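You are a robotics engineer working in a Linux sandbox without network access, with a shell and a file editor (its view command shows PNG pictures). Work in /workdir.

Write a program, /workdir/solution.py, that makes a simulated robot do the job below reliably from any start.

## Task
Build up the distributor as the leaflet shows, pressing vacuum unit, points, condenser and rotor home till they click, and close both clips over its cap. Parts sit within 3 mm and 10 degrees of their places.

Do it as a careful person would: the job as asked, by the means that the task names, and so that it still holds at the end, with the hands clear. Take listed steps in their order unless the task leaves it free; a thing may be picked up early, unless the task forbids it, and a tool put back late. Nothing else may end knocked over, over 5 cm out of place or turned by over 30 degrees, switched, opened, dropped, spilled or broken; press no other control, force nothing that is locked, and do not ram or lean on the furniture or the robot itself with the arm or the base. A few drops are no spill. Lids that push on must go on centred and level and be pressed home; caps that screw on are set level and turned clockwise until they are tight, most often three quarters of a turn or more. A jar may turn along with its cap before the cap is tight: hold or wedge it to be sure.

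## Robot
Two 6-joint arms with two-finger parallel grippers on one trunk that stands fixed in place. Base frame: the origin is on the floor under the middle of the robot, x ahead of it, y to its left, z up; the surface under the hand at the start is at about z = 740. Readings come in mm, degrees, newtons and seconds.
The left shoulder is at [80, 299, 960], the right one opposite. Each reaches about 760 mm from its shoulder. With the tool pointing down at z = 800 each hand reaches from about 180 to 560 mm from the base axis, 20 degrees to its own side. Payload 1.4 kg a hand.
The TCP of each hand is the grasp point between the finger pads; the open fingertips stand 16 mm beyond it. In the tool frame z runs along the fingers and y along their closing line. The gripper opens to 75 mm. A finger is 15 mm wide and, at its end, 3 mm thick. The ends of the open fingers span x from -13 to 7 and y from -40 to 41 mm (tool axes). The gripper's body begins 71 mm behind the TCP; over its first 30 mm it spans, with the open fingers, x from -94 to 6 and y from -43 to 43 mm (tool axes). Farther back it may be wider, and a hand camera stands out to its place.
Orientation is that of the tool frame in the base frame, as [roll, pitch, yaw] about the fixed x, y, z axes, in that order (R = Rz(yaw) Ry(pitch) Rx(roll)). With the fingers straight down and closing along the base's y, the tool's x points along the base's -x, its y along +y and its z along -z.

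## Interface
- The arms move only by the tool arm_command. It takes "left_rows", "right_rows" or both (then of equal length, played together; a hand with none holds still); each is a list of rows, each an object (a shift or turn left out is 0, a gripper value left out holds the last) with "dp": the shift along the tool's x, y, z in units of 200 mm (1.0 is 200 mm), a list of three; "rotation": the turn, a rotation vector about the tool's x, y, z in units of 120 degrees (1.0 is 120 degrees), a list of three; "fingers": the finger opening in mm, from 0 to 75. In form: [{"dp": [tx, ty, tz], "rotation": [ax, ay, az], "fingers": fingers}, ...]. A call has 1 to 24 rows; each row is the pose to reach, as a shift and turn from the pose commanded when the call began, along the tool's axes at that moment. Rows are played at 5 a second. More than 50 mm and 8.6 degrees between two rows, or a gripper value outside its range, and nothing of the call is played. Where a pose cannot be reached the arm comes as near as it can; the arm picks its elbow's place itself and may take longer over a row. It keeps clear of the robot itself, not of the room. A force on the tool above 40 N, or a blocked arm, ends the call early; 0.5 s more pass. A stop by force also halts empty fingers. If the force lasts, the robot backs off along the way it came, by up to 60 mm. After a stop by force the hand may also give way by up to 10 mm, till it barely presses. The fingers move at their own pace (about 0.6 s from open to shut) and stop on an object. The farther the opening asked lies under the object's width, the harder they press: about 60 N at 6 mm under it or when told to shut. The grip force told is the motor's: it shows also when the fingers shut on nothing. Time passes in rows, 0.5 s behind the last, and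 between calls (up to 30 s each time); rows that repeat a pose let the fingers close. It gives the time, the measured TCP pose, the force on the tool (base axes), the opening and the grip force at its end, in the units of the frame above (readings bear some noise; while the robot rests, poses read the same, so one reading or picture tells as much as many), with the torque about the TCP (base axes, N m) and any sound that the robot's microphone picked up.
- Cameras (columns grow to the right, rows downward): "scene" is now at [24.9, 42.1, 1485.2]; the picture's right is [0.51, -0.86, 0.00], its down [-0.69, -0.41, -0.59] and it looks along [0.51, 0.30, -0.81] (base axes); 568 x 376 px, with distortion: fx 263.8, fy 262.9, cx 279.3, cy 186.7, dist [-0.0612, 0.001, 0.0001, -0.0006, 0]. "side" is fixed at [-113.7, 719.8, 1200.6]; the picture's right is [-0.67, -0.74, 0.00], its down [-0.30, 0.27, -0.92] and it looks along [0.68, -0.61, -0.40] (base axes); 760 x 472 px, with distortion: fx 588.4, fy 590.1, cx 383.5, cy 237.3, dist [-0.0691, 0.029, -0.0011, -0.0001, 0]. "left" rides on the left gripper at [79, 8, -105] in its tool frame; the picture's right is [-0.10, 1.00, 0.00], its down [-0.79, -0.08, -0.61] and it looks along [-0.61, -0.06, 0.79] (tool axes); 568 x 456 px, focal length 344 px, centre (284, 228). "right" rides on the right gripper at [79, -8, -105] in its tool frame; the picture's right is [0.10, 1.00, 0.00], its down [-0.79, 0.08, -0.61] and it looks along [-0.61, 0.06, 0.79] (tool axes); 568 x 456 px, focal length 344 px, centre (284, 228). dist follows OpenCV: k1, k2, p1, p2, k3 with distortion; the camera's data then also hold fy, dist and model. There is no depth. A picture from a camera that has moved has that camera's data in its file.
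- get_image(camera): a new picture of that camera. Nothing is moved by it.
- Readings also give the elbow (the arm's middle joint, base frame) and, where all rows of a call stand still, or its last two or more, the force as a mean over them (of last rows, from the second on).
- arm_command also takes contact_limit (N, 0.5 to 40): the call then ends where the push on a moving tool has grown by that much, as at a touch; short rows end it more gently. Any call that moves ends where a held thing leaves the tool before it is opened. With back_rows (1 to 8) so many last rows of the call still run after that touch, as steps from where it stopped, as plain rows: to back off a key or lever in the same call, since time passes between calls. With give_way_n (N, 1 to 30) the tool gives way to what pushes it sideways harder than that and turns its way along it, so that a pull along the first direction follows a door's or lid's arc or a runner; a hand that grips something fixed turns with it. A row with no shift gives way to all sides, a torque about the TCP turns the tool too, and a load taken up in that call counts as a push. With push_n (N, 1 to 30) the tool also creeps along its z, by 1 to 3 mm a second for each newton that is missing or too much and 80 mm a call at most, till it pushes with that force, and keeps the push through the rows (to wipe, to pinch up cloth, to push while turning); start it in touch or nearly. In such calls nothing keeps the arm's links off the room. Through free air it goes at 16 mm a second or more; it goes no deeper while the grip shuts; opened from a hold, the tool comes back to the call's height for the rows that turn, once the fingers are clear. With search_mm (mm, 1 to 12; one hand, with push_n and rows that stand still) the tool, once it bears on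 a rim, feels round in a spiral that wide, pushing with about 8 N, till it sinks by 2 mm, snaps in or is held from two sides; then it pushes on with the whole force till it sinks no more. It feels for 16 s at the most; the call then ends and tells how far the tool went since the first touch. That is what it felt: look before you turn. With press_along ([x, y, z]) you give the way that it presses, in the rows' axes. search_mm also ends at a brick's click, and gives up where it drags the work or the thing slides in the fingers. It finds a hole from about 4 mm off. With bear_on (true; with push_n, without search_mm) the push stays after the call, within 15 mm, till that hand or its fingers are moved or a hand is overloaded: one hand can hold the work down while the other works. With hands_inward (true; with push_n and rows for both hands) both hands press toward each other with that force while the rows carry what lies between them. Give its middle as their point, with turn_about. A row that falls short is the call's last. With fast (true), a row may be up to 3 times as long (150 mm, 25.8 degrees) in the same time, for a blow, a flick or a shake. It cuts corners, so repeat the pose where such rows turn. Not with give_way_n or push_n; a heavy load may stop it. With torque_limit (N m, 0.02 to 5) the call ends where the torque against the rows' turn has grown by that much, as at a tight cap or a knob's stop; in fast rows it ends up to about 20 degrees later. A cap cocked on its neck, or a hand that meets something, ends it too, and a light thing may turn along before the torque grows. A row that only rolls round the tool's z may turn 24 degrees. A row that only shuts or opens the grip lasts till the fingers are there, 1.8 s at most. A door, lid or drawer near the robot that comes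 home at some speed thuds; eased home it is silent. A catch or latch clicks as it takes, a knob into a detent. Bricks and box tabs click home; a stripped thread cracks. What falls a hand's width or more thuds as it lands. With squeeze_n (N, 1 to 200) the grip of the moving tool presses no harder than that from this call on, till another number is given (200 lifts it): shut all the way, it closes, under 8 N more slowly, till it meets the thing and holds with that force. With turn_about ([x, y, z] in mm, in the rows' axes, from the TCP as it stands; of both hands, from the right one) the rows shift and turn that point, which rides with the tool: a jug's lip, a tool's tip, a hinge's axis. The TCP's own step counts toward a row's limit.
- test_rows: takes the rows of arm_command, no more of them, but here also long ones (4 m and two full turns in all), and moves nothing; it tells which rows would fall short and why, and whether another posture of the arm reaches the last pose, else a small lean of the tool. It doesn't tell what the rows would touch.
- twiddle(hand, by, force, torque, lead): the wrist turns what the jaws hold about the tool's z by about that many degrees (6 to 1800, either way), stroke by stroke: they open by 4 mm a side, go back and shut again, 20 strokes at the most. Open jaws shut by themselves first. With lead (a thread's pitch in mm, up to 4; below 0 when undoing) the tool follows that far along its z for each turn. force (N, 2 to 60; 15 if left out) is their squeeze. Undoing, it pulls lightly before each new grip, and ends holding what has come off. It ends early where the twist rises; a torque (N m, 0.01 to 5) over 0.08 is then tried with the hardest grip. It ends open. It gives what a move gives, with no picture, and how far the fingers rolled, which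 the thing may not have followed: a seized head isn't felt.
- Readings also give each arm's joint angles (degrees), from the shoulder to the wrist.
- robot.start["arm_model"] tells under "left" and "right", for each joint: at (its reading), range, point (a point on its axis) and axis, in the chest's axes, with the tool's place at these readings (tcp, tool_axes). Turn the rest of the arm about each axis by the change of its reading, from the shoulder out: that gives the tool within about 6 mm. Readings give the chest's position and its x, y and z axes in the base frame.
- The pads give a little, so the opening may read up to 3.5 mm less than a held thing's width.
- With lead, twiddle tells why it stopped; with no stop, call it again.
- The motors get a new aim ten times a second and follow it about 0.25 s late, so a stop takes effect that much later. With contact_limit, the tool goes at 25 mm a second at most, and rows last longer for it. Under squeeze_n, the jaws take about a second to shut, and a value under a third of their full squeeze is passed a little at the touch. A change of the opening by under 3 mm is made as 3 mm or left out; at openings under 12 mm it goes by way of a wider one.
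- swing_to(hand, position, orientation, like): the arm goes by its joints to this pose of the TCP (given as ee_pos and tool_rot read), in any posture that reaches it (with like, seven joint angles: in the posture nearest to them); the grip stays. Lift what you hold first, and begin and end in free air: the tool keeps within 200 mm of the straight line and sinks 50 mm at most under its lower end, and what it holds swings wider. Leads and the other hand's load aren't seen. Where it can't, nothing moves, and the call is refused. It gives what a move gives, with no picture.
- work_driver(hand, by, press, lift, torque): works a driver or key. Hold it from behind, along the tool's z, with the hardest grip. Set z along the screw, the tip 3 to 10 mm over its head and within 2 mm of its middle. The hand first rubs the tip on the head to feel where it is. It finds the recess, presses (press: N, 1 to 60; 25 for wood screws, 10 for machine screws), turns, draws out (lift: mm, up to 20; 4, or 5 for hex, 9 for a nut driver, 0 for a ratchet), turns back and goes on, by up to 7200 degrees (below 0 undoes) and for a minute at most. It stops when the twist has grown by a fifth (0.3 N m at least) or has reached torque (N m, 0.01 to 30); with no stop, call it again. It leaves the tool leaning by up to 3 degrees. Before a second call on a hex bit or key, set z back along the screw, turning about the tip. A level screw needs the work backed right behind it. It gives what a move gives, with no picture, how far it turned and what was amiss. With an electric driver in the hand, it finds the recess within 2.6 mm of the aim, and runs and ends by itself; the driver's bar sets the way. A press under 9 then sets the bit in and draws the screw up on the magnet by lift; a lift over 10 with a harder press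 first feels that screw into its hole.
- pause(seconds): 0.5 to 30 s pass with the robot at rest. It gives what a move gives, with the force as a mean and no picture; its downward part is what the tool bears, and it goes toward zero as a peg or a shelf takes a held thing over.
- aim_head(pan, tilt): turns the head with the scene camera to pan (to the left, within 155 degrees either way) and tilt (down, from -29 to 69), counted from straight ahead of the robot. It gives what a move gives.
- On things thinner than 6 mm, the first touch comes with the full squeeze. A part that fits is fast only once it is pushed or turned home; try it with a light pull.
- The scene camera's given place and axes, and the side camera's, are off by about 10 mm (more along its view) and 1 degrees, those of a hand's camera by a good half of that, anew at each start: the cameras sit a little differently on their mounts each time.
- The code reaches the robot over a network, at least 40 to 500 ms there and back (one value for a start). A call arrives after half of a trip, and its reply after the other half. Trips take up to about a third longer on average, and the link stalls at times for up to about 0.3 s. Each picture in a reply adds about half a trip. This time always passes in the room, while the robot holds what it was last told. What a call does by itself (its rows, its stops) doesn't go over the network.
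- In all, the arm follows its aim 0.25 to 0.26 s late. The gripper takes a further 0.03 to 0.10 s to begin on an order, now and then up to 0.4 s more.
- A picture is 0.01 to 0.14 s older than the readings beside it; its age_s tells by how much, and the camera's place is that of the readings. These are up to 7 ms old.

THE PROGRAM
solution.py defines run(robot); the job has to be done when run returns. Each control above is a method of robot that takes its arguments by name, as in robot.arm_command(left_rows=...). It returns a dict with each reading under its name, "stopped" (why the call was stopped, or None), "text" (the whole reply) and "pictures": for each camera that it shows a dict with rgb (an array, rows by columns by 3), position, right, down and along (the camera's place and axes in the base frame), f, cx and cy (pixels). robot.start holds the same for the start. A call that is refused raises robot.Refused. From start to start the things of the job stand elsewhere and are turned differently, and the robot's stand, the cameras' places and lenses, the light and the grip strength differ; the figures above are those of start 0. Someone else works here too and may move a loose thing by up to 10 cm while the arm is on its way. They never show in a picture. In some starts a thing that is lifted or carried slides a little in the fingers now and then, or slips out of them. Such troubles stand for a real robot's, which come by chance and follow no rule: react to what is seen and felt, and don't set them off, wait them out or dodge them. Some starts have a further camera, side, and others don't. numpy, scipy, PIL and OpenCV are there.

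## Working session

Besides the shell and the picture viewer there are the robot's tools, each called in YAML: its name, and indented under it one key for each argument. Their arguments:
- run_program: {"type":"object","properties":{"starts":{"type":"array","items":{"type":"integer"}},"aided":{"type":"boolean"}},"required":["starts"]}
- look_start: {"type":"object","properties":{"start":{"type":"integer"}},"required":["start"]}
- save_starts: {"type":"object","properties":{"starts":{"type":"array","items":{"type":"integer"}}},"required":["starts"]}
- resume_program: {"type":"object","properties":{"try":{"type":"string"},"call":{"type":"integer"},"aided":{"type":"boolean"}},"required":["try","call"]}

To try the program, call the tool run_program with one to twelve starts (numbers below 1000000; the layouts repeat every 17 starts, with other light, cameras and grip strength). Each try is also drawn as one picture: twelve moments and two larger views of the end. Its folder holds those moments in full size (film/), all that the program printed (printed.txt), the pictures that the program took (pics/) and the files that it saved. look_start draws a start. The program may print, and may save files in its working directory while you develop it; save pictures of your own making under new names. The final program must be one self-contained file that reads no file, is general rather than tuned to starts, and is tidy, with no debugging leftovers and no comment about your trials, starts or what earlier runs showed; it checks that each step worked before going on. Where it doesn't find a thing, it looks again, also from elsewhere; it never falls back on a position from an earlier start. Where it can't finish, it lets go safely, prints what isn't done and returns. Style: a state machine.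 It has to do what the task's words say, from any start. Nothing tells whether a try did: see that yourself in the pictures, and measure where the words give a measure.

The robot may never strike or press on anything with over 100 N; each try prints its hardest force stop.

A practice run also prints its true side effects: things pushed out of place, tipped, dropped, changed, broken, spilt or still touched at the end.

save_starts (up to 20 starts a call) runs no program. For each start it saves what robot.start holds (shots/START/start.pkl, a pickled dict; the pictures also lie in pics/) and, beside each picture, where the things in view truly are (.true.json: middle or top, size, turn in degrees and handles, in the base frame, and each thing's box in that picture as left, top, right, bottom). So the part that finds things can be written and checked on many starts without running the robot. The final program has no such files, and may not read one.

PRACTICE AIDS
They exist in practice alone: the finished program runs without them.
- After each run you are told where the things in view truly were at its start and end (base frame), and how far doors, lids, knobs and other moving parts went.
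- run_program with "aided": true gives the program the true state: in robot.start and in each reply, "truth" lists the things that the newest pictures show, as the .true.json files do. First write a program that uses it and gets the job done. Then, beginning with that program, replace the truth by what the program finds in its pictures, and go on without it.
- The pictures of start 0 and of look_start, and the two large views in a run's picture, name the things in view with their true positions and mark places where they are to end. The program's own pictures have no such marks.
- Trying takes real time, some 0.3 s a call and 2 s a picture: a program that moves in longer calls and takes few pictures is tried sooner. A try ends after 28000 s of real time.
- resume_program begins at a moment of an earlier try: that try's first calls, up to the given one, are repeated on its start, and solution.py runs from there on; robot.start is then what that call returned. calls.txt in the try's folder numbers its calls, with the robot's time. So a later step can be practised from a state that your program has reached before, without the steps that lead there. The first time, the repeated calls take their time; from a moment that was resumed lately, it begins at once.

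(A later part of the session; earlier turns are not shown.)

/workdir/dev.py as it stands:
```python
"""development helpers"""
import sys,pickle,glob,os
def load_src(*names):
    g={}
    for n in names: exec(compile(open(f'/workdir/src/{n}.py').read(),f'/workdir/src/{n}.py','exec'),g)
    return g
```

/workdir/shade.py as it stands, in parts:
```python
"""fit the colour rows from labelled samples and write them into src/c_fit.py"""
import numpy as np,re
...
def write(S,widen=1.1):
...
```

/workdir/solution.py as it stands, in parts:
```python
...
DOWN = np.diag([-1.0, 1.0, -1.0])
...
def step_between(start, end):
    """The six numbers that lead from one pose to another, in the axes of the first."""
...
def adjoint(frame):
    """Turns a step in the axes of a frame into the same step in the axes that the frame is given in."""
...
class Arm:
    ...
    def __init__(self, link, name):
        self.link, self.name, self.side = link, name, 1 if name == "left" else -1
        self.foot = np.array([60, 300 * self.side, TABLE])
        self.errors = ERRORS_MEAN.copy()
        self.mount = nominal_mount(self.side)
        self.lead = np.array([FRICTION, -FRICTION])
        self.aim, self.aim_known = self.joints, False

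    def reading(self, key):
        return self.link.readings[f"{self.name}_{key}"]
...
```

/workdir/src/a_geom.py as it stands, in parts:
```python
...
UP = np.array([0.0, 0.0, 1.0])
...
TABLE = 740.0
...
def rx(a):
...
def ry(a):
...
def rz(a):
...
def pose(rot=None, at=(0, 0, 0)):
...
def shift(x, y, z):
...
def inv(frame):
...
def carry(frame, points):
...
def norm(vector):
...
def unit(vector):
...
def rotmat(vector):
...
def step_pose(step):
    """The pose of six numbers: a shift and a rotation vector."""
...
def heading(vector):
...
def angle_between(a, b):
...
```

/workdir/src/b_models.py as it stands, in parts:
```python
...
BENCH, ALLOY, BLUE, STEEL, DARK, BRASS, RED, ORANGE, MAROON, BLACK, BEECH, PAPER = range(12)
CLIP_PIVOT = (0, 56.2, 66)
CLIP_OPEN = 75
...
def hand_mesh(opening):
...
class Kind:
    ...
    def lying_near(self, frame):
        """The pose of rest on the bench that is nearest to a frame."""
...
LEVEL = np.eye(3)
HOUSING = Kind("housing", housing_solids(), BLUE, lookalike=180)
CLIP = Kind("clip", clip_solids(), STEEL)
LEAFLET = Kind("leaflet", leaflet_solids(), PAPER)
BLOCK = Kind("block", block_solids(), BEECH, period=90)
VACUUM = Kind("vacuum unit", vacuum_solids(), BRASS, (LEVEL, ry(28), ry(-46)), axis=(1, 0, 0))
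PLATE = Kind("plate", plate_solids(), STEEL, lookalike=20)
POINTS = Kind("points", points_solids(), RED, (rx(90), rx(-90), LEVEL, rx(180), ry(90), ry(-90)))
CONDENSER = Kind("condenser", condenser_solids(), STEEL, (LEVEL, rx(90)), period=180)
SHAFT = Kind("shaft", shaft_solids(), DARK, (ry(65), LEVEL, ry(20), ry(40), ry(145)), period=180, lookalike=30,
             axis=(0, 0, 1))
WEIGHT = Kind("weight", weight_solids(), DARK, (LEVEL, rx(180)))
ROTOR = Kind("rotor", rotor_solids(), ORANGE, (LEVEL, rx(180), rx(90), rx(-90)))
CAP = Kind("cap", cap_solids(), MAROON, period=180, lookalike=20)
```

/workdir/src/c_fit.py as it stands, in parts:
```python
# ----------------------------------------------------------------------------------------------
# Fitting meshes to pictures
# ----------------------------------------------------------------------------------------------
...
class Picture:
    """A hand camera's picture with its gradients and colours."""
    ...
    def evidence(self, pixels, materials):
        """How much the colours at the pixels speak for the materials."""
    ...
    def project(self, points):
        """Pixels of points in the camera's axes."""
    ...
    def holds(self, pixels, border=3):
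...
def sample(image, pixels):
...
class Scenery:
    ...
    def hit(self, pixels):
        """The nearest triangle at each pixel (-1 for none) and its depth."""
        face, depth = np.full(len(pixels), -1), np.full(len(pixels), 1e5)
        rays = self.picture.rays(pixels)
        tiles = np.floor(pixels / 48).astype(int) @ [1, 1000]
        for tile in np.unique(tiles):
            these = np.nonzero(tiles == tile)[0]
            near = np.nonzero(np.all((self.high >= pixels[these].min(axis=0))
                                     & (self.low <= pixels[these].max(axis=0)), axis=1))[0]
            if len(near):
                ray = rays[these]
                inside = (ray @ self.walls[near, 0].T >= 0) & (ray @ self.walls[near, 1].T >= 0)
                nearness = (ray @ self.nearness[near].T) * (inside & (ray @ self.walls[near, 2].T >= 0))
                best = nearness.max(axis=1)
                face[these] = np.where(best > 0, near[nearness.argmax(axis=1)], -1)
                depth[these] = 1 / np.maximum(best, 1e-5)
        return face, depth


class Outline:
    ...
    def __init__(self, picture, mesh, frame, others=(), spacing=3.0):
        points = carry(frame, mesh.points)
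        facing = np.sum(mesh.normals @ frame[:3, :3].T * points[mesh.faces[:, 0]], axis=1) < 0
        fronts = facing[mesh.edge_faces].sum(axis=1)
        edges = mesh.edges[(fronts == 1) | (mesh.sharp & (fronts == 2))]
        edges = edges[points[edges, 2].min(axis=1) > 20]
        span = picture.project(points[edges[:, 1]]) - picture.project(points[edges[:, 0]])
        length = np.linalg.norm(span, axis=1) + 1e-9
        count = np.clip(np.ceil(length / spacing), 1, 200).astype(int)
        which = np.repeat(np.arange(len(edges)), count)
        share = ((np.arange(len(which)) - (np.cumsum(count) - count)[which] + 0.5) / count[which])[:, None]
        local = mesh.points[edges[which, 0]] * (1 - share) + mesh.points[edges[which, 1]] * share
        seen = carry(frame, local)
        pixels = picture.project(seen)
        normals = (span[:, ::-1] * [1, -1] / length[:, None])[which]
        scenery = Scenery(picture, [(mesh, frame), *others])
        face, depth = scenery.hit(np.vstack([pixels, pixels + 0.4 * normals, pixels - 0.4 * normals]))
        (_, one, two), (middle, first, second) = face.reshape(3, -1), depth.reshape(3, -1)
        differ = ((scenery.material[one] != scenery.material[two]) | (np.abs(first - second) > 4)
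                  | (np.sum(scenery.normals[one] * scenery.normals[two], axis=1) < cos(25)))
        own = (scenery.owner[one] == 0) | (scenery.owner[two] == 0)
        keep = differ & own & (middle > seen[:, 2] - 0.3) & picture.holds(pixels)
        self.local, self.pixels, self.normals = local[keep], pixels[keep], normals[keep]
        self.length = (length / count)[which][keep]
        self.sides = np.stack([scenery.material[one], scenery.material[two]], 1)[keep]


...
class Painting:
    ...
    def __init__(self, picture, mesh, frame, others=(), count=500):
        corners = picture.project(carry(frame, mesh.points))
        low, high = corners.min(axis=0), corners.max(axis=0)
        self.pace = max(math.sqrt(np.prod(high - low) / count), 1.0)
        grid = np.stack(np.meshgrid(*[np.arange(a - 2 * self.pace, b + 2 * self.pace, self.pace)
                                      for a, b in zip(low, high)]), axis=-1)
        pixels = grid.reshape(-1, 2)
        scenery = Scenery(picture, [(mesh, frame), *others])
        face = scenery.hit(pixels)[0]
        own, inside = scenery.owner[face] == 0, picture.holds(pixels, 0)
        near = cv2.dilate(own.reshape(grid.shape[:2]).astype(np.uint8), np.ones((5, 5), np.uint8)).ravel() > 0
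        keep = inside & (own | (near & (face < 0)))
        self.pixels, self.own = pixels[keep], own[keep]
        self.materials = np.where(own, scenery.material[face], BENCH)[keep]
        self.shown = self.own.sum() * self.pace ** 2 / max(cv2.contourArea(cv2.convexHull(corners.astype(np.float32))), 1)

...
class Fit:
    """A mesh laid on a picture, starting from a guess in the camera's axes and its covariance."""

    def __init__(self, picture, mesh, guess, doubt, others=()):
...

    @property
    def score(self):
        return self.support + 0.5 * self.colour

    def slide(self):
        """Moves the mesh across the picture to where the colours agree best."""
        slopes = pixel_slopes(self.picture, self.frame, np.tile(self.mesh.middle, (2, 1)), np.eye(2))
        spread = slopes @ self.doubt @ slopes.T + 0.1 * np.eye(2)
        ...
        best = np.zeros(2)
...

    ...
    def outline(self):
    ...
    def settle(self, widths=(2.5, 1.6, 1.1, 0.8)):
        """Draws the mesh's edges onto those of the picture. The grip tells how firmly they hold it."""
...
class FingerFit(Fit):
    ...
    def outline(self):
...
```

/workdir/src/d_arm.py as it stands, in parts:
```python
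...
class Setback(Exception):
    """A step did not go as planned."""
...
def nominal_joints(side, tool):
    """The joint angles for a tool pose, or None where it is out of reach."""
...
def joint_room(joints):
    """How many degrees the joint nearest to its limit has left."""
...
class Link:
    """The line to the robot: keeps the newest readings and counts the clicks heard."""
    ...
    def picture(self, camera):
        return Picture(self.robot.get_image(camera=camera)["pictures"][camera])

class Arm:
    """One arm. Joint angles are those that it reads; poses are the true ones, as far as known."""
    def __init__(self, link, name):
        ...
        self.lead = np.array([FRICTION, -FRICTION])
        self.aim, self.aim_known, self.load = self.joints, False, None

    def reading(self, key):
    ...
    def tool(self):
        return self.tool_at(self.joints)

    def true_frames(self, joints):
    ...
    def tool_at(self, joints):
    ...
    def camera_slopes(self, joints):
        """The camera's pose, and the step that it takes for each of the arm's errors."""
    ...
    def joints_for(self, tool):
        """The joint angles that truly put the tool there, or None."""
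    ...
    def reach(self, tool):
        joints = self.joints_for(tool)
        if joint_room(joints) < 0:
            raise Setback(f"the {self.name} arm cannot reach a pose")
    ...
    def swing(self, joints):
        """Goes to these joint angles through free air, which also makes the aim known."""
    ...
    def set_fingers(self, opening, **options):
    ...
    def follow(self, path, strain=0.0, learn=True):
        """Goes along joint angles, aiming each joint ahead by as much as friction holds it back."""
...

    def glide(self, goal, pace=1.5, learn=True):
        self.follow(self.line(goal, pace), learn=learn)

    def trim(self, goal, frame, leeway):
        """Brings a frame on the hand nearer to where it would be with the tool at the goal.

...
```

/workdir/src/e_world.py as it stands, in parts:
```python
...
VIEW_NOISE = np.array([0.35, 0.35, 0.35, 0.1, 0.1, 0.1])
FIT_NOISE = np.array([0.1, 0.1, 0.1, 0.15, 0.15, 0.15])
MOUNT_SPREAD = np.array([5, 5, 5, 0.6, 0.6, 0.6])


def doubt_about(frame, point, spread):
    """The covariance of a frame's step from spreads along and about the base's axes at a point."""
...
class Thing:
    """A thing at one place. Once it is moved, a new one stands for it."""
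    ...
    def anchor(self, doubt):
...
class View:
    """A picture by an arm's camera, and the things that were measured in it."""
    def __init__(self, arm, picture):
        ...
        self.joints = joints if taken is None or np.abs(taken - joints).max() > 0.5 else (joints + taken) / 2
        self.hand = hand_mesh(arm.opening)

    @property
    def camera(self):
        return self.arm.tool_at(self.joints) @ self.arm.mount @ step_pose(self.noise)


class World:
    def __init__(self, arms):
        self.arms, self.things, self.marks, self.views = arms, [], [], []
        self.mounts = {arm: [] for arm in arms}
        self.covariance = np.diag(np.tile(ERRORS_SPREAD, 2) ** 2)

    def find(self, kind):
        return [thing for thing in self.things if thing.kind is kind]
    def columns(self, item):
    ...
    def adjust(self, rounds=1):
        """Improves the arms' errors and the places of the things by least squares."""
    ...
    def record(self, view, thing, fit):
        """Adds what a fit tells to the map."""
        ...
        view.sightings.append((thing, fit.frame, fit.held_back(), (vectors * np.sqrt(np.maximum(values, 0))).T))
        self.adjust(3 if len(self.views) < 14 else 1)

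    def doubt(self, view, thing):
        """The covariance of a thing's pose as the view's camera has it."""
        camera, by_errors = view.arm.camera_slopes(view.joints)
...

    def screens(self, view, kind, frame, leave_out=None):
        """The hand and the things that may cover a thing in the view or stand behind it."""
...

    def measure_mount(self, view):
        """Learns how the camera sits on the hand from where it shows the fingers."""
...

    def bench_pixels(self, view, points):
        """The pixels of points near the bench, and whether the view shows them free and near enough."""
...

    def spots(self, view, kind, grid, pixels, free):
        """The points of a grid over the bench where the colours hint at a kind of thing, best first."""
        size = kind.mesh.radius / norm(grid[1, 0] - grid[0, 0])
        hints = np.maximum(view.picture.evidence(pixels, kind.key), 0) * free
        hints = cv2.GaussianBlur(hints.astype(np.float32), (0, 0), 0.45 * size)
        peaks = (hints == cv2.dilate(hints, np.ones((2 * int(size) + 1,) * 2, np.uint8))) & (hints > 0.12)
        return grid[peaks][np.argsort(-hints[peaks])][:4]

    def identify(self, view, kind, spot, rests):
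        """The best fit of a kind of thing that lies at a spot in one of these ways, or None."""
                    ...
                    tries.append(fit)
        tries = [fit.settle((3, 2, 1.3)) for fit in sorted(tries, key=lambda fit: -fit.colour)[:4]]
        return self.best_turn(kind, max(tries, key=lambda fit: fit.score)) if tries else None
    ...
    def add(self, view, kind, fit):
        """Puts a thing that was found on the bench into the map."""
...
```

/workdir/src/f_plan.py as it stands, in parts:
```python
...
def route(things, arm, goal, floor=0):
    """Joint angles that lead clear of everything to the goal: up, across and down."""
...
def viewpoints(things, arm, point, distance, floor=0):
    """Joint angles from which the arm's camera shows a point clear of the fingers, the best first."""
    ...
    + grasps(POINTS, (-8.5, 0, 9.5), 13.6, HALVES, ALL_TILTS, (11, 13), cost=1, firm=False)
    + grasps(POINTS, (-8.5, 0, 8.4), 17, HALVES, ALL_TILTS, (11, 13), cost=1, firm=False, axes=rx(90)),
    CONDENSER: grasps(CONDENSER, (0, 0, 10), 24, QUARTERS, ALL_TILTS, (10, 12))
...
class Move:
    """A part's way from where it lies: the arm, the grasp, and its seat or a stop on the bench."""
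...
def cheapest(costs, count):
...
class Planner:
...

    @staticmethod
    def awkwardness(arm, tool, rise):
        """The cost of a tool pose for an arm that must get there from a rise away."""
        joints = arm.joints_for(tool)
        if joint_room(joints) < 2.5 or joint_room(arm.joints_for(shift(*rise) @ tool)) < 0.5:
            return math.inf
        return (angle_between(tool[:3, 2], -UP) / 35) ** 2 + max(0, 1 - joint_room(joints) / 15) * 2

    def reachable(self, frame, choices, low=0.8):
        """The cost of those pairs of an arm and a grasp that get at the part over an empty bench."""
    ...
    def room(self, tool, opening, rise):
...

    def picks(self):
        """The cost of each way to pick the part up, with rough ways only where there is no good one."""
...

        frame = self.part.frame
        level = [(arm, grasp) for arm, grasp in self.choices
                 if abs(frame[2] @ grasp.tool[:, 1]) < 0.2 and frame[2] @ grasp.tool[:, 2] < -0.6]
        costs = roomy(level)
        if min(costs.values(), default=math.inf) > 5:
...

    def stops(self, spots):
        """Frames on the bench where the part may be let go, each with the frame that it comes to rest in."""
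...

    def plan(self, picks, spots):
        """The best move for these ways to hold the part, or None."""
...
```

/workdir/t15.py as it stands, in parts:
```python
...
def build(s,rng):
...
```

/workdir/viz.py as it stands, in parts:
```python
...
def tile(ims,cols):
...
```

```bash
cd /workdir && python3 - <<'E'
s=open('src/c_fit.py').read()
s=s.replace('''        """The nearest triangle at each pixel (-1 for none) and its depth."""
        face, depth = np.full(len(pixels), -1), np.full(len(pixels), 1e5)
''','''        """The nearest triangle at each pixel (-1 for none), its depth, and whether the first body is there."""
        face, depth, first = np.full(len(pixels), -1), np.full(len(pixels), 1e5), np.zeros(len(pixels), bool)
''').replace('''        return face, depth
''','''                first[these] = np.any(nearness[:, self.owner[near] == 0] > 0, axis=1)
        return face, depth, first
''').replace("face, depth = scenery.hit(np.vstack","face, depth, _ = scenery.hit(np.vstack").replace("face = scenery.hit(pixels)[0]","face, _, whole = scenery.hit(pixels)")
s=s.replace("self.own.sum() * self.pace ** 2 / max(cv2.contourArea(cv2.convexHull(corners.astype(np.float32))), 1)","self.own.sum() / max(whole.sum(), 1)")
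s=s.replace("self.pace = max(","pace = max(").replace("self.pace","pace")
open('src/c_fit.py','w').write(s)

s=open('src/d_arm.py').read()
s=s.replace('''        self.aim, self.aim_known, self.load = self.joints, False, None
''','''        self.aim, self.aim_known = self.joints, False
        self.load, self.tweak = None, np.eye(4)
''').replace('''        return self.tool_at(self.joints)
''','''        return self.tool_at(self.joints) @ self.tweak
''').replace("joints = self.joints_for(tool)\n        if joint_room(joints) < 0","joints = self.joints_for(tool @ inv(self.tweak))\n        if joint_room(joints) < 0")
s=s[:s.index("\n    def trim(")]
open('src/d_arm.py','w').write(s)

s=open('src/e_world.py').read()
a=s.index('    def bench_pixels('); b=s.index('    def spots(')
s=s[:a]+'''    def cover(self, view):
        """Marks what the hand and the known things take up in a view."""
        back, picture = inv(view.camera), view.picture
        cover = np.zeros(picture.size[::-1], np.uint8)
        for mesh, frame in [(view.hand, inv(view.arm.mount))] + [(t.kind.mesh, back @ t.frame) for t in self.things]:
            corners = carry(frame, mesh.points)[mesh.faces]
            for triangle in np.rint(picture.project(corners[corners[:, :, 2].min(axis=1) > 5])).astype(np.int32):
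                cv2.fillConvexPoly(cover, triangle, 1)
        view.cover = cv2.dilate(cover, np.ones((5, 5), np.uint8))

    def place_leaflet(self, views):
        """Finds the leaflet behind the housing by the rim of its paper."""
        self.things = [thing for thing in self.things if thing.kind is not LEAFLET]
        rim = [((0, y, 0), (0, 0, 1)) for y in np.linspace(-200, 200, 21)]
        rim += [((0, 210 * side, z), (0, -side, 0)) for z in np.linspace(10, 130, 8) for side in (-1, 1)]
        points = np.array([np.add(point, np.multiply(inward, step)) for step in (5, -5) for point, inward in rim])
        signs, housing = np.repeat([1, -1], len(rim)), self.find(HOUSING)[0].frame
        shifts = np.array([(x, y, 0) for x in range(90, 230, 4) for y in range(-100, 101, 5)]) @ housing[:3, :3].T
        frames = [housing @ pose(rz(turn)) for turn in np.arange(-9, 9.1, 1.5)]
        scores = np.zeros((len(frames), len(shifts)))
        for view in views:
            self.cover(view)
            for score, frame in zip(scores, frames):
                pixels, free = view.shows(carry(frame, points @ ry(27).T) + shifts[:, None])
                paper = np.maximum(view.picture.evidence(pixels, PAPER), 0) * free
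                score += paper @ signs
        turn, place = np.unravel_index(scores.argmax(), scores.shape)
        self.things.append(Thing(LEAFLET, shift(*shifts[place]) @ frames[turn]))

'''+s[b:]
s=s.replace('''    def spots(self, view, kind, grid, pixels, free):
        """The points of a grid over the bench where the colours hint at a kind of thing, best first."""
        size = kind.mesh.radius / norm(grid[1, 0] - grid[0, 0])
        hints = np.maximum(view.picture.evidence(pixels, kind.key), 0) * free
''','''    @staticmethod
    def spots(view, kind, region):
        """The points in a region of the grid where the colours hint at a kind of thing, best first."""
        points, size = GRID + UP * kind.rests[0][2] @ [*kind.mesh.middle, 1], kind.mesh.radius / GRID_PACE
        pixels, free = view.shows(points)
        hints = np.maximum(view.picture.evidence(pixels, kind.key), 0) * (free & region)
''').replace("return grid[peaks]","return points[peaks]").replace("GRID + UP * kind.rests[0][2] @ [*kind.mesh.middle, 1]","GRID + carry(kind.rests[0], kind.mesh.middle)")
s=s.replace('''MOUNT_SPREAD = np.array([5, 5, 5, 0.6, 0.6, 0.6])
''','''MOUNT_SPREAD = np.array([5, 5, 5, 0.6, 0.6, 0.6])
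GRID_PACE = 3.0
GRID = np.stack(np.meshgrid(np.arange(150, 850, GRID_PACE), np.arange(-720, 720, GRID_PACE), [TABLE]), axis=-1)[:, :, 0]
''').replace('''        self.hand = hand_mesh(arm.opening)
''','''        self.hand, self.cover = hand_mesh(arm.opening), None
''').replace('''step_pose(self.noise)

''','''step_pose(self.noise)

    def shows(self, points):
        """The pixels of points, and whether they are uncovered and near enough to be made out."""
        seen = carry(inv(self.camera), points)
        pixels = self.picture.project(seen)
        near = (seen[..., 2] > 50) & (np.linalg.norm(seen, axis=-1) < 560)
        return pixels, near & self.picture.holds(pixels) & (sample(self.cover, pixels) == 0)

''',1)
s=s.replace('''        self.adjust(3 if len(self.views) < 14 else 1)
''','''        self.adjust(3 if len(self.views) < 14 else 1)
        if view is self.views[-1]:
            view.arm.tweak = view.arm.mount @ step_pose(view.noise) @ inv(view.arm.mount)
''')
s=s.replace('''    def measure_mount(''','''    def track(self, view, thing):
        """Measures a known thing in a view and tells whether it was seen there."""
        fit = self.fit(view, thing)
        if fit is None or fit.slide().shown < 0.12 or not fit.settle().plausible:
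            return False
        self.record(view, thing, fit)
        return True

    def measure_mount(''')
open('src/e_world.py','w').write(s)
s=open('src/c_fit.py').read()
s=s.replace('''    def slide(self):
        """Moves the mesh''','''    @property
    def plausible(self):
        return self.support > 0.3 and self.score > 0.5

    def slide(self):
        """Moves the mesh''')
open('src/c_fit.py','w').write(s)

s=open('src/f_plan.py').read()
a=s.index("    def stops(self"); b=s.index("    def plan(self")
s=s[:a]+'''    def ways_down(self):
        """The turns in which the part may be let go on the bench, each with the one that it comes to rest in."""
        kind = self.part.kind
        now = kind.lying_near(self.part.frame)[:3, :3]
        if kind is SHAFT:
            now = ry(65) @ rz(heading((-now[2, 0], now[2, 1])))
        yield now, now
        for rest in (rest[:3, :3] for rest in kind.rests if kind in (POINTS, CONDENSER, ROTOR)):
            if abs(rest[2] @ now[2]) < 0.5:
                yield rest @ rotmat(unit(np.cross(now[2], rest[2])) * -24), rest

    def relay(self, picks, spots):
        """The move to the stop on the bench from which the seat is best reached, or None."""
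        picks, best, resting = cheapest(picks, 50), None, self.part.kind.resting
        for held, rest in self.ways_down():
            seatings = self.seatings({choice: 0 for choice in self.level_choices(rest[2])}, 60)
            for spot, turn in itertools.product(spots, range(0, 360, 30)):
                goal = pose(rz(turn), spot) @ resting(held)
                puts = {choice: cost + picks[choice] for choice, cost in self.reachable(goal, picks, -1).items()}
                if puts:
                    onward = self.reachable(pose(rz(turn), spot) @ resting(rest), seatings)
                    onward = sorted(cost + seatings[choice].cost for choice, cost in onward.items())
                    onward = np.mean(onward[:4]) if len(onward) > 1 else 20 - 5 * rest[2, 2] + abs(spot[1]) / 100
                    for (arm, grasp), cost in cheapest(puts, 3).items():
                        if ((best is None or cost + onward < best.cost)
                                and self.room(goal @ grasp.tool, grasp.opening, 40 * UP) > 9):
                            best = Move(cost + onward, arm, grasp, goal, False)
        return best

'''+s[b:]
s=s.replace('''        frame = self.part.frame
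        level = [(arm, grasp) for arm, grasp in self.choices
                 if abs(frame[2] @ grasp.tool[:, 1]) < 0.2 and frame[2] @ grasp.tool[:, 2] < -0.6]
''','''        frame = self.part.frame
        level = self.level_choices(frame[2, :3])
''').replace('''    def picks(self):''','''    def level_choices(self, up):
        """The pairs of an arm and a grasp that come from above and close level, given the part's upward way."""
        return [(arm, grasp) for arm, grasp in self.choices
                if abs(up @ grasp.tool[:3, 1]) < 0.2 and up @ grasp.tool[:3, 2] < -0.6]

    def picks(self):''').replace("(11, 13), cost=1, firm=False, axes","(11, 13, 14.5), cost=1, firm=False, axes")
open('src/f_plan.py','w').write(s)
E
python3 - <<'E'
from dev import *
globals().update(load_src('a_geom','b_models'))
now=rx(90); rest=np.eye(3)
for sg in(1,-1):
    h=rest@rotmat(unit(np.cross(now[2],rest[2]))*24*sg); print(sg,angle_between(h[2],now[2]))
E
```

```text
1 65.99999999999999
-1 114.0
```

```bash
cd /workdir && sed -i 's/rest\[2\])) \* -24)/rest[2])) * 24)/' src/f_plan.py && cat > src/g_crew.py <<'E'
# ----------------------------------------------------------------------------------------------
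# Moving about and looking
# ----------------------------------------------------------------------------------------------

LOOSE = [CAP, PLATE, SHAFT, VACUUM, ROTOR, BLOCK, POINTS, WEIGHT, WEIGHT, CONDENSER]


def clip_frame(housing, side, angle):
    return housing @ pose(rz(90 - 90 * side)) @ pose(rx(-angle), CLIP_PIVOT)


class Crew:
    """The two arms, of which one works while the other is parked, and what they know of the bench."""

    def __init__(self, robot):
        self.link = Link(robot)
        self.arms = [Arm(self.link, name) for name in ("left", "right")]
        self.world = World(self.arms)
        self.floor, self.working, self.visited = 130, None, []
        self.wood = np.zeros(GRID.shape[:2])

    @property
    def housing(self):
        return self.world.find(HOUSING)[0]

    @staticmethod
    def parking(arm):
        return nominal_joints(arm.side, pose(DOWN, (200, 420 * arm.side, 980)))

    def park(self):
        if self.working:
            self.travel(self.working, self.parking(self.working))
            self.working = None

    def travel(self, arm, goal, opening=None):
        """Takes an arm to joint angles on a route clear of everything known."""
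        if self.working is not arm:
            self.park()
        self.working = arm
        path = goal is not None and route(self.world.things, arm, goal, self.floor)
        if not path:
            raise Setback(f"the {arm.name} arm finds no route")
        arm.tweak = np.eye(4)
        if not arm.aim_known:
            arm.go(path[:1])
            arm.swing(path[0])
        arm.go(path)
        if opening is not None and abs(arm.opening - opening) > 2:
            arm.set_fingers(opening)

    def look(self, arm):
        view = View(arm, self.link.picture(arm.name))
        if arm.load is None and len(self.world.mounts[arm]) < 5:
            self.world.measure_mount(view)
        return view

    def look_at(self, point, distance, arms=None, worth=None):
        """Looks at a point from a good place that has not been used for it before."""
        options = []
        for arm in arms or self.arms:
            for cost, joints in viewpoints(self.world.things, arm, point, distance, self.floor):
                repeats = sum(other is arm and np.abs(joints - seen).max() < 12 for other, seen in self.visited[-12:])
                cost += 2 * repeats + 0.5 * (arm is not self.working) + norm(point - arm.foot) / 200
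                options.append((cost - (worth(arm, joints) if worth else 0), arm, joints))
        for _, arm, joints in sorted(options, key=lambda option: option[0])[:6]:
            if arm is not self.working or route(self.world.things, arm, joints, self.floor):
                self.travel(arm, joints)
                self.visited.append((arm, joints))
                return self.look(arm)
        return None

    def sweep(self, interest, limit):
        """Yields views of the bench that go where the interest is greatest and use it up."""
        interest = interest.astype(np.float32)
        for _ in range(limit):
            smooth = cv2.GaussianBlur(interest, (0, 0), 40 / GRID_PACE)
            point = GRID[np.unravel_index(smooth.argmax(), smooth.shape)]
            interest *= 1 - 0.6 * (np.linalg.norm(GRID - point, axis=2) < 70)
            view = self.look_at(point, 350) or self.look_at(point, 430)
            if view:
                yield view
                interest *= 1 - 0.8 * self.note_bench(view)

    def note_bench(self, view):
        """Notes where a view shows bare bench, and returns all of the grid that it shows well."""
        self.world.cover(view)
        pixels, free = view.shows(GRID)
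        self.wood += free * view.picture.evidence(pixels, BENCH)
        return cv2.erode(free.astype(np.uint8), np.ones((13, 13), np.uint8))

    def bench(self):
        """The part of the grid that belongs to the job: round the housing and not under the leaflet."""
        x, y, _ = np.moveaxis(carry(inv(self.housing.frame), GRID), -1, 0)
        behind, beside, _ = np.moveaxis(carry(inv(self.world.find(LEAFLET)[0].frame), GRID), -1, 0)
        return (np.abs(x) < 250) & (np.abs(y) < 470) & ((behind < 0) | (np.abs(beside) > 210))

    def spot(self, view, kinds, region, anyhow=False):
        """Adds the things of these kinds that a view shows in a region to the map."""
        for kind in kinds:
            self.world.cover(view)
            rests = kind.rests if anyhow or kind is SHAFT else kind.rests[:2 if kind is POINTS else 1]
            fits = [self.world.identify(view, kind, point, rests) for point in self.world.spots(view, kind, region)]
            fits = [fit for fit in fits if fit and fit.convincing]
            if fits:
                self.world.add(view, kind, max(fits, key=lambda fit: fit.score))

    def missing(self, kinds):
        return [kind for index, kind in enumerate(kinds) if kinds[:index].count(kind) >= len(self.world.find(kind))]

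    def find_housing(self):
        ahead = (GRID[..., 0] > 320) & (np.linalg.norm(GRID[..., :2], axis=2) < 680)
        for view in self.sweep(ahead * np.exp(-(GRID[..., 1] / 400) ** 2) * (GRID[..., 0] < 560), 16):
            self.spot(view, [HOUSING], ahead)
            if self.world.find(HOUSING):
                return view
        raise Setback("the housing was not found")

    def calibrate(self, arm):
        """Looks at the housing from the places that tell most about an arm's errors."""
        def worth(_, joints):
            slopes = self.world.slopes_to(arm, joints, self.housing) / VIEW_NOISE[:, None]
            return 0.5 * np.linalg.slogdet(np.eye(6) + slopes @ self.world.covariance @ slopes.T)[1]

        views = []
        for _ in range(7):
            view = (self.look_at(self.housing.middle, 250, [arm], worth)
                    or self.look_at(self.housing.middle, 400, [arm], worth))
            if view and self.world.track(view, self.housing):
                views.append(view)
            if view is None or len(views) == 4:
                break
        return views

    def survey(self):
        """Finds the housing, learns the arms' errors by it, and finds the leaflet and the parts."""
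        for arm in sorted(self.arms, key=lambda arm: -arm.side * arm.tool[1, 3]):
            arm.swing(self.parking(arm))
        views = [self.find_housing()]
        self.world.things.append(Thing(LEAFLET, self.housing.frame @ shift(110, 0, 0)))
        for arm in sorted(self.arms, key=lambda arm: arm is not self.working):
            views += self.calibrate(arm)
        self.housing.anchor(np.eye(6) * 0.02 ** 2)
        self.world.things += [Thing(CLIP, clip_frame(self.housing.frame, side, CLIP_OPEN)) for side in (1, -1)]
        self.world.place_leaflet(views)
        interest = self.bench().astype(float)
        for view in views:
            self.spot(view, self.missing(LOOSE), self.bench())
            interest *= 1 - 0.8 * self.note_bench(view)
        for count, view in enumerate(self.sweep(interest, 20)):
            views.append(view)
            self.study(view, self.missing(LOOSE), self.bench(), anyhow=count > 9)
            if not self.missing(LOOSE):
                break
        self.world.place_leaflet(views)
        self.floor = 0

    def study(self, view, kinds, region, anyhow):
        """Measures the large things that a view shows and looks for those that are missing."""
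        for kind in (HOUSING, CAP, PLATE):
            for thing in self.world.find(kind):
                self.world.track(view, thing)
        self.spot(view, kinds, region, anyhow)
E
python3 - <<'E'
s=open('src/e_world.py').read()
a=s.index("    def doubt(self"); b=s.index("    def screens(")
s=s[:a]+'''    def slopes_to(self, arm, joints, thing):
        """How the pose that a camera sees of a thing changes with each unknown of the map."""
        camera, by_errors = arm.camera_slopes(joints)
        slopes = np.zeros((6, len(self.covariance)))
        slopes[:, self.columns(arm)] = -adjoint(inv(thing.frame) @ camera) @ by_errors
        if thing in self.marks:
            slopes[:, self.columns(thing)] = np.eye(6)
        return slopes

    def doubt(self, view, thing):
        """The covariance of a thing's pose as the view's camera has it."""
        slopes = self.slopes_to(view.arm, view.joints, thing)
        noise = adjoint(inv(thing.frame) @ view.camera) * VIEW_NOISE
        return slopes @ self.covariance @ slopes.T + noise @ noise.T + (0 if thing in self.marks else thing.doubt)

'''+s[b:]
s=s.replace('''        tries = [fit.settle((3, 2, 1.3))''','''        if kind is HOUSING:
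            tries = [fit for fit in tries if (view.camera @ fit.frame)[:2, 0] @ spot[:2] > 0]
        tries = [fit.settle((3, 2, 1.3))''')
open('src/e_world.py','w').write(s)
s=open('src/b_models.py').read().replace("BLUE, lookalike=180)","BLUE)"); open('src/b_models.py','w').write(s)
s=open('src/c_fit.py').read()
s=s.replace('''    def slide(self):
        """Moves the mesh''','''    @property
    def convincing(self):
        return self.support > 0.36 and self.score > 0.68 and self.shown > 0.7

    def slide(self):
        """Moves the mesh''')
open('src/c_fit.py','w').write(s)
s=open('src/d_arm.py').read()
s=s.replace('''    def glide(''','''    def go(self, corners):
        """Goes briskly from one set of joint angles to the next, and slows down toward the last."""
        path = [self.joints]
        for corner in corners:
            way = step_between(self.tool_at(path[-1]), self.tool_at(corner))
            count = math.ceil(max(norm(way[:3]) / 28, norm(way[3:]) / 6.5, np.abs(corner - path[-1]).max() / 6) - 0.02)
            path += list(np.linspace(path[-1], corner, count + 1)[1:])
        if len(path) > 1:
            self.follow(path[1:-1] + [path[-2] + share * (path[-1] - path[-2]) for share in (0.6, 0.85, 1)], learn=False)

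    def glide(''')
open('src/d_arm.py','w').write(s)
E
cat > src/z_dev.py <<'E'


# ---------------------------------------------------------------- development only
import pickle, sys, os
np.set_printoptions(precision=2, suppress=True, linewidth=200)
LOG = open('log.txt', 'w', buffering=1)
DEV = dict(calls=0, pics=0, truth={}, t=0.0)
def note(*a): print(f"[{DEV['calls']} t{DEV['t']:.0f} p{DEV['pics']}]", *[np.round(x, 2) if isinstance(x, (float, np.ndarray)) else x for x in a], file=LOG)
class Tap:
    def __init__(s, robot): s.r = robot; s.start = robot.start; s.Refused = robot.Refused; s.f = open('tape.pkl', 'wb'); pickle.dump(('start', {}, dict(robot.start)), s.f)
    def __getattr__(s, name):
        def f(**k):
            r = getattr(s.r, name)(**k); DEV['calls'] += 1; DEV['t'] = r.get('t', DEV['t']); DEV['pics'] += name == 'get_image'
            pickle.dump((name, k, {a: b for a, b in r.items() if a != 'pictures' or name == 'get_image'}), s.f); s.f.flush()
            if 'truth' in r: DEV['truth'] = r['truth']
            if name == 'get_image': DEV['rgb'] = r['pictures'][k['camera']]['rgb']
            if name != 'get_image':
                extra = [l for l in r['text'].split('\n') if not l.startswith(('left', 'right', 't:', 'chest', 'head'))]
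                if r['stopped'] or any(w in r['text'] for w in ('click', 'thud', 'sound', 'heard', 'crack')): note('TEXT', r['stopped'], extra)
            return r
        return f
_pinit = Picture.__init__
def pinit(s, d): _pinit(s, d); s.raw = d['rgb']; s.no = DEV['pics']
Picture.__init__ = pinit
os.makedirs('fits', exist_ok=True)
def shot(fit, label, size=220):
    pic = fit.picture; u = pic.project(carry(fit.frame, fit.mesh.points)); c = (u.min(0) + u.max(0)) / 2; h = (u.max(0) - u.min(0)).max() / 2 * 1.3 + 8; z = size / (2 * h)
    M = np.array([[-z, 0, size / 2 + z * c[0]], [0, -z, size / 2 + z * c[1]]]); im = cv2.warpAffine(np.ascontiguousarray(pic.raw[:, :, ::-1]), M, (size, size), flags=cv2.INTER_CUBIC)
    for p in fit.outline().pixels[::1 if z > 1.5 else 2]: cv2.circle(im, tuple(np.round((M @ [*p, 1]) * 8).astype(int)), 3, (0, 0, 255), -1, cv2.LINE_AA, 3)
    for k, t in enumerate((f'p{pic.no} {label}', f'{fit.support:.2f} {fit.colour:.2f} {fit.shown:.2f}')):
        cv2.putText(im, t, (2, 12 + 13 * k), 0, .42, (0, 0, 0), 3); cv2.putText(im, t, (2, 12 + 13 * k), 0, .42, (0, 255, 255), 1)
    DEV['n'] = DEV.get('n', 0) + 1; cv2.imwrite(f"fits/{DEV['n']:03d}_p{pic.no:03d}_{label.replace(' ', '_')}.png", im)
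_record = World.record
def record(s, view, thing, fit):
    before = step_between(inv(view.camera) @ thing.frame, fit.frame); _record(s, view, thing, fit); shot(fit, thing.kind.name[:6])
    note('  saw', view.arm.name[0], thing.kind.name, f'{fit.support:.2f} {fit.colour:.2f} {fit.shown:.2f}', 'at', thing.middle, 'miss', before, 'noise', view.noise)
World.record = record
E
cat > exp/e8.py <<'E'
def run(robot):
    crew=Crew(Tap(robot)); t=time.process_time()
    try: crew.survey()
    finally:
        print('cpu',round(time.process_time()-t),'pics',DEV['pics'],'missing',[k.name for k in crew.missing(LOOSE)])
        for t in crew.world.things: note(t.kind.name,t.middle,heading(t.frame[:,0]),t.frame[2,:3])
        for a in crew.arms: note(a.errors,np.array(crew.world.mounts[a]))
E
cat > build.sh <<'E'
#!/bin/bash
# usage: build.sh [extra files]
cd /workdir; python3 - "$@" <<'P'
import sys,glob
fs=sorted(glob.glob('src/[a-h]_*.py'))+sys.argv[1:]
open('solution.py','w').write('\n\n'.join(open(f).read().strip('\n')+'\n' for f in fs))
P
python3 -m py_compile solution.py
E
chmod +x build.sh; ./build.sh src/z_dev.py exp/e8.py
```

```text
(no output)
```

run_program:
  starts: [12]
  aided: true

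```text
start 12: the program ran to its end; ended at 116 s after 42 calls; force stops 0; side effects: none; picture: runs/013_start12/film.png
truly, at the start (base frame, mm): breaker plate middle [269.0, 271.0, 749.0], turned -72.0 degrees; distributor shaft middle [279.0, 2.0, 762.0], turned 102.0 degrees; advance weight middle [287.0, -241.0, 744.0], turned 92.0 degrees; advance weight middle [305.0, -155.0, 744.0], turned 91.0 degrees; distributor cap middle [474.0, -292.0, 790.0], turned 168.0 degrees; vacuum unit middle [304.0, 149.0, 763.0], turned -118.0 degrees; breaker points middle [545.0, -34.0, 747.0], turned -167.0 degrees; condenser middle [554.0, 244.0, 748.0], turned 167.0 degrees; rotor middle [499.0, -50.0, 749.0], turned 125.0 degrees; right spring clip middle [413.0, -106.0, 812.0], turned to 75.0 degrees (shut 0.0, open 75.0); left spring clip middle [413.0, 56.0, 812.0], turned to 75.0 degrees (shut 0.0, open 75.0); distributor leaflet middle [672.0, -15.0, 873.0], turned -90.0 degrees
truly, at the end (base frame, mm): breaker plate middle [269.0, 271.0, 749.0], turned -72.0 degrees; distributor shaft middle [279.0, 2.0, 762.0], turned 102.0 degrees; advance weight middle [287.0, -241.0, 744.0], turned 92.0 degrees; advance weight middle [305.0, -155.0, 744.0], turned 91.0 degrees; distributor cap middle [474.0, -292.0, 790.0], turned 168.0 degrees; vacuum unit middle [304.0, 149.0, 763.0], turned -118.0 degrees; breaker points middle [545.0, -34.0, 747.0], turned -167.0 degrees; condenser middle [554.0, 244.0, 748.0], turned 167.0 degrees; rotor middle [499.0, -50.0, 749.0], turned 125.0 degrees; smoked cheese middle [463.0, 530.0, 751.0], turned 0.0 degrees; brass thrust washer middle [298.0, -635.0, 744.0], turned -90.0 degrees; jerky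 middle [308.0, 530.0, 750.0], turned 0.0 degrees; left spring clip middle [413.0, 56.0, 812.0], turned to 75.0 degrees (shut 0.0, open 75.0); zinc anode middle [298.0, -710.0, 747.0], turned -90.0 degrees; green gift box inner wall middle [373.0, 644.0, 741.0], turned to -0.0 degrees (shut 90.0, open 0.0); green gift box right front ear middle [486.0, 704.0, 741.0], turned to -0.0 degrees (shut 90.0, open 0.0)
truly, parts that move: right spring clip turns from 0 (shut) to 75 (open) degrees: 75 at the start, 75 to 75 on the way, 75 at the end; left spring clip turns from 0 (shut) to 75 (open) degrees: 75 at the start, 75 to 75 on the way, 75 at the end; green gift box inner wall turns from 90 (shut) to 0 (open) degrees: -0 at the start, -0 to -0 on the way, -0 at the end; green gift box left front ear turns from 90 (shut) to 0 (open) degrees: -0 at the start, -0 to -0 on the way, -0 at the end; green gift box wall top turns from 90 (shut) to 0 (open) degrees: -0 at the start, -0 to -0 on the way, -0 at the end; green gift box front wall turns from 90 (shut) to 0 (open) degrees: -0 at the start, -0 to -0 on the way, -0 at the end; green gift box right front ear turns from 90 (shut) to 0 (open) degrees: -0 at the start, -0 to -0 on the way, -0 at the end
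cpu 22 pics 16 missing []
```

```bash
cd /workdir && cut -c1-170 runs/013_start12/log.txt; tail -2 runs/013_start12/calls.txt; cat > fm.py <<'E'
"""montage of the fits of a run: fm.py RUN [from] [to] [pattern]"""
from viz import *
d=sorted(glob.glob(f'runs/{sys.argv[1]}*'))[0]; lo=int(sys.argv[2]) if len(sys.argv)>2 else 0; hi=int(sys.argv[3]) if len(sys.argv)>3 else 999; pat=sys.argv[4] if len(sys.argv)>4 else ''
fs=[f for f in sorted(glob.glob(d+'/fits/*.png')) if lo<=int(f.split('_p')[1][:3])<=hi and pat in f]
cv2.imwrite('v/a.png',tile([cv2.imread(f) for f in fs],min(len(fs),7)))
E
python3 fm.py 013
```

```text
[6 t11 p2]   saw l housing 0.53 0.69 0.81 at [429.62 -23.11 782.  ] miss [ -3.02   2.34 -17.62   3.2    4.13  -0.  ] noise [ 0.   -0.01  0.   -0.01 -0.   -0.  ]
[8 t16 p3]   saw l housing 0.59 0.75 0.94 at [427.9  -26.95 782.  ] miss [-4.62 -2.63  2.77  0.33  0.31 -0.21] noise [-0.05 -0.1  -0.04  0.04  0.   -0.  ]
[11 t24 p4]   saw l housing 0.58 0.76 1.00 at [427.83 -28.31 782.  ] miss [ 0.6  -2.01  0.89  0.12 -0.03 -0.07] noise [ 0.17 -0.22  0.11  0.04  0.05 -0.01]
[13 t28 p5]   saw l housing 0.56 0.76 0.92 at [427.88 -28.05 782.  ] miss [ 1.71  1.16  0.22  0.02 -0.04  0.16] noise [-0.43 -0.04  0.01  0.01 -0.14 -0.03]
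[16 t35 p6]   saw l housing 0.63 0.84 0.99 at [428.91 -29.02 782.  ] miss [1.3  1.31 0.88 0.19 0.11 0.07] noise [ 0.03  0.05  0.18 -0.02  0.03  0.03]
[20 t48 p7]   saw r housing 0.40 0.69 0.91 at [429.6  -27.19 782.  ] miss [-22.4    6.52  -5.07   0.37   3.     1.68] noise [-0. -0.  0. -0. -0. -0.]
[22 t53 p8]   saw r housing 0.62 0.81 1.00 at [427.56 -30.05 782.  ] miss [ 5.85 -5.99 -2.74 -0.92 -2.61 -1.23] noise [ 0.08 -0.05 -0.03  0.09  0.   -0.12]
[25 t61 p9]   saw r housing 0.64 0.83 0.98 at [424.63 -30.51 782.  ] miss [ 3.4   4.12  2.22  0.96 -1.39  0.03] noise [ 0.05 -0.35  0.36  0.11  0.06  0.04]
[27 t64 p10]   saw r housing 0.60 0.77 0.93 at [423.18 -31.66 782.  ] miss [ 1.38 -0.58  0.87  0.38 -0.35 -0.35] noise [ 0.18  0.05  0.16  0.03  0.09 -0.  ]
[27 t64 p10]   saw l points 0.57 0.59 1.00 at [554.16 -42.09 747.  ] miss [ 0.    0.06  0.   -0.01  0.    0.  ] noise [ 0.   -0.01  0.   -0.01 -0.   -0.  ]
[27 t64 p10]   saw l weight 0.69 0.82 1.00 at [ 312.48 -160.02  744.3 ] miss [ 0.   -0.   -0.13 -0.01 -0.01  0.  ] noise [ 0.   -0.01  0.   -0.01 -0.   -0.  ]
[27 t64 p10]   saw l rotor 0.62 0.79 1.00 at [507.94 -58.02 748.95] miss [ 0.01 -0.   -0.18 -0.03 -0.06 -0.  ] noise [-0.05 -0.1  -0.04  0.04  0.   -0.  ]
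[27 t64 p10]   saw l weight 0.65 0.62 1.00 at [ 291.21 -245.73  744.3 ] miss [-0.   -0.    0.01 -0.    0.    0.  ] noise [-0.05 -0.1  -0.04  0.04  0.   -0.  ]
[27 t64 p10]   saw l block 0.59 0.29 1.00 at [ 509.61 -183.52  759.98] miss [ 0.03  0.01 -0.82  0.03 -0.08 -0.  ] noise [ 0.17 -0.22  0.11  0.04  0.05 -0.01]
[27 t64 p10]   saw l vacuum unit 0.50 0.73 0.76 at [316.09 145.29 762.9 ] miss [ 0.   -0.    0.14  0.24  0.    0.  ] noise [ 0.03  0.05  0.18 -0.02  0.03  0.03]
[27 t64 p10]   saw r plate 0.61 0.80 1.00 at [284.82 266.26 748.99] miss [-0.   -0.01 -0.18 -0.05  0.    0.  ] noise [ 0.05 -0.35  0.36  0.11  0.06  0.04]
[27 t64 p10]   saw r shaft 0.52 0.50 0.89 at [288.78  -1.8  762.24] miss [ 1.04 -0.01 -0.5   0.    0.    0.  ] noise [ 0.05 -0.35  0.36  0.11  0.06  0.04]
[30 t86 p11]   saw l plate 0.62 0.79 1.00 at [284.   267.37 748.93] miss [-1.98  1.91 -1.13  0.13  0.12  0.37] noise [-0.08  0.1  -0.02 -0.05 -0.04 -0.02]
[32 t91 p12]   saw l housing 0.60 0.79 0.96 at [423.18 -31.66 782.  ] miss [-1.69 -0.83  0.56 -0.16  0.25 -0.21] noise [ 0.28 -0.19  0.16  0.06  0.17  0.06]
[32 t91 p12]   saw l cap 0.50 0.79 1.00 at [ 478.49 -298.6   789.79] miss [-0.09 -0.13 -1.37 -0.15  0.11 -0.  ] noise [ 0.28 -0.24  0.08  0.04  0.17  0.05]
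[35 t100 p13]   saw r cap 0.50 0.79 1.00 at [ 478.61 -299.32  789.71] miss [ 1.64 -2.04 -2.04 -0.13 -0.39 -0.25] noise [ 0.06  0.13 -0.13 -0.04  0.07  0.05]
[37 t103 p14]   saw r cap 0.50 0.81 0.83 at [ 478.38 -299.49  789.7 ] miss [ 1.84  0.96 -0.59  0.09 -0.19 -0.16] noise [ 0.1  -0.02 -0.09  0.02  0.09 -0.01]
[40 t111 p15]   saw l housing 0.56 0.73 0.22 at [423.19 -31.66 782.  ] miss [-0.25 -1.02  1.02 -0.08 -0.09 -0.06] noise [ 0.08 -0.03  0.04  0.03  0.06 -0.  ]
[40 t111 p15]   saw l plate 0.62 0.81 1.00 at [284.54 267.71 748.95] miss [ 1.5  -0.55  0.21 -0.03 -0.14  0.11] noise [ 0.03 -0.17 -0.07  0.09  0.05 -0.06]
[42 t115 p16]   saw l condenser 0.52 0.57 1.00 at [566.01 241.42 748.45] miss [-0.    0.    0.04  0.    0.03 -0.  ] noise [-0. -0.  0. -0.  0.  0.]
[42 t115 p16] housing [423.19 -31.65 782.  ] -1.15 [-0. -0.  1.]
[42 t115 p16] clip [424.86  47.29 810.73] -1.15 [-0.   -0.97  0.26]
[42 t115 p16] clip [ 421.7  -110.55  810.87] 178.85 [ 0.   -0.97  0.26]
[42 t115 p16] points [554.19 -42.09 747.  ] -77.95 [-0. -1.  0.]
[42 t115 p16] weight [ 312.49 -160.26  744.3 ] 90.39 [-0. -0.  1.]
[42 t115 p16] rotor [507.98 -57.95 748.95] 124.38 [ 0. -0.  1.]
[42 t115 p16] weight [ 291.06 -246.25  744.3 ] 90.21 [-0.  0.  1.]
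[42 t115 p16] block [ 509.78 -183.5   759.98] 88.62 [-0. -0.  1.]
[42 t115 p16] vacuum unit [316.09 145.16 762.73] -28.97 [ 0. -0.  1.]
[42 t115 p16] plate [284.53 267.7  748.95] 17.33 [-0.  0.  1.]
[42 t115 p16] shaft [288.67  -1.59 762.44] -168.1 [-0.9   0.    0.43]
[42 t115 p16] cap [ 478.56 -299.58  789.7 ] -102.71 [ 0. -0.  1.]
[42 t115 p16] condenser [566.01 241.42 748.45] 74.42 [-0.  0.  1.]
[42 t115 p16] leaflet [681.44 -42.1  870.96] -5.65 [-0. -0.  1.]
[42 t115 p16] [-6.03  1.02 -0.14  0.12 -0.11 -1.3  -3.94 -1.51 -1.72  0.    1.95  0.36  4.58  6.4   0.   -2.13 -0.57 -3.55 -0.03  0.06  0.03] [[ 3.12 -0.65  3.21 -0.76 -0
 [ 3.29 -0.48  3.48 -0.64 -0.32 -0.4 ]
 [ 4.24 -0.24  3.16 -0.75 -0.68 -0.3 ]
 [ 3.02 -0.64  3.44 -0.73 -0.2  -0.43]
 [ 3.47 -0.7   3.24 -0.8  -0.4  -0.39]]
[42 t115 p16] [ 5.32  1.78  0.55 -1.38 -0.36 -0.34  0.55 -0.1  -1.47  0.    1.8   0.09  3.14  3.71 -0.   -0.84  0.32 -1.2   0.02  0.02 -0.02] [[-6.06 -8.87  2.2   0.14 -0
 [-5.17 -8.91  2.06  0.09 -0.42 -0.05]
 [-7.06 -8.4   2.19  0.26  0.34 -0.2 ]
 [-5.54 -8.88  2.12  0.13 -0.24 -0.04]
 [-5.72 -8.8   2.16  0.16 -0.19 -0.13]]
41 115.4 s arm_command
42 115.5 s get_image
```

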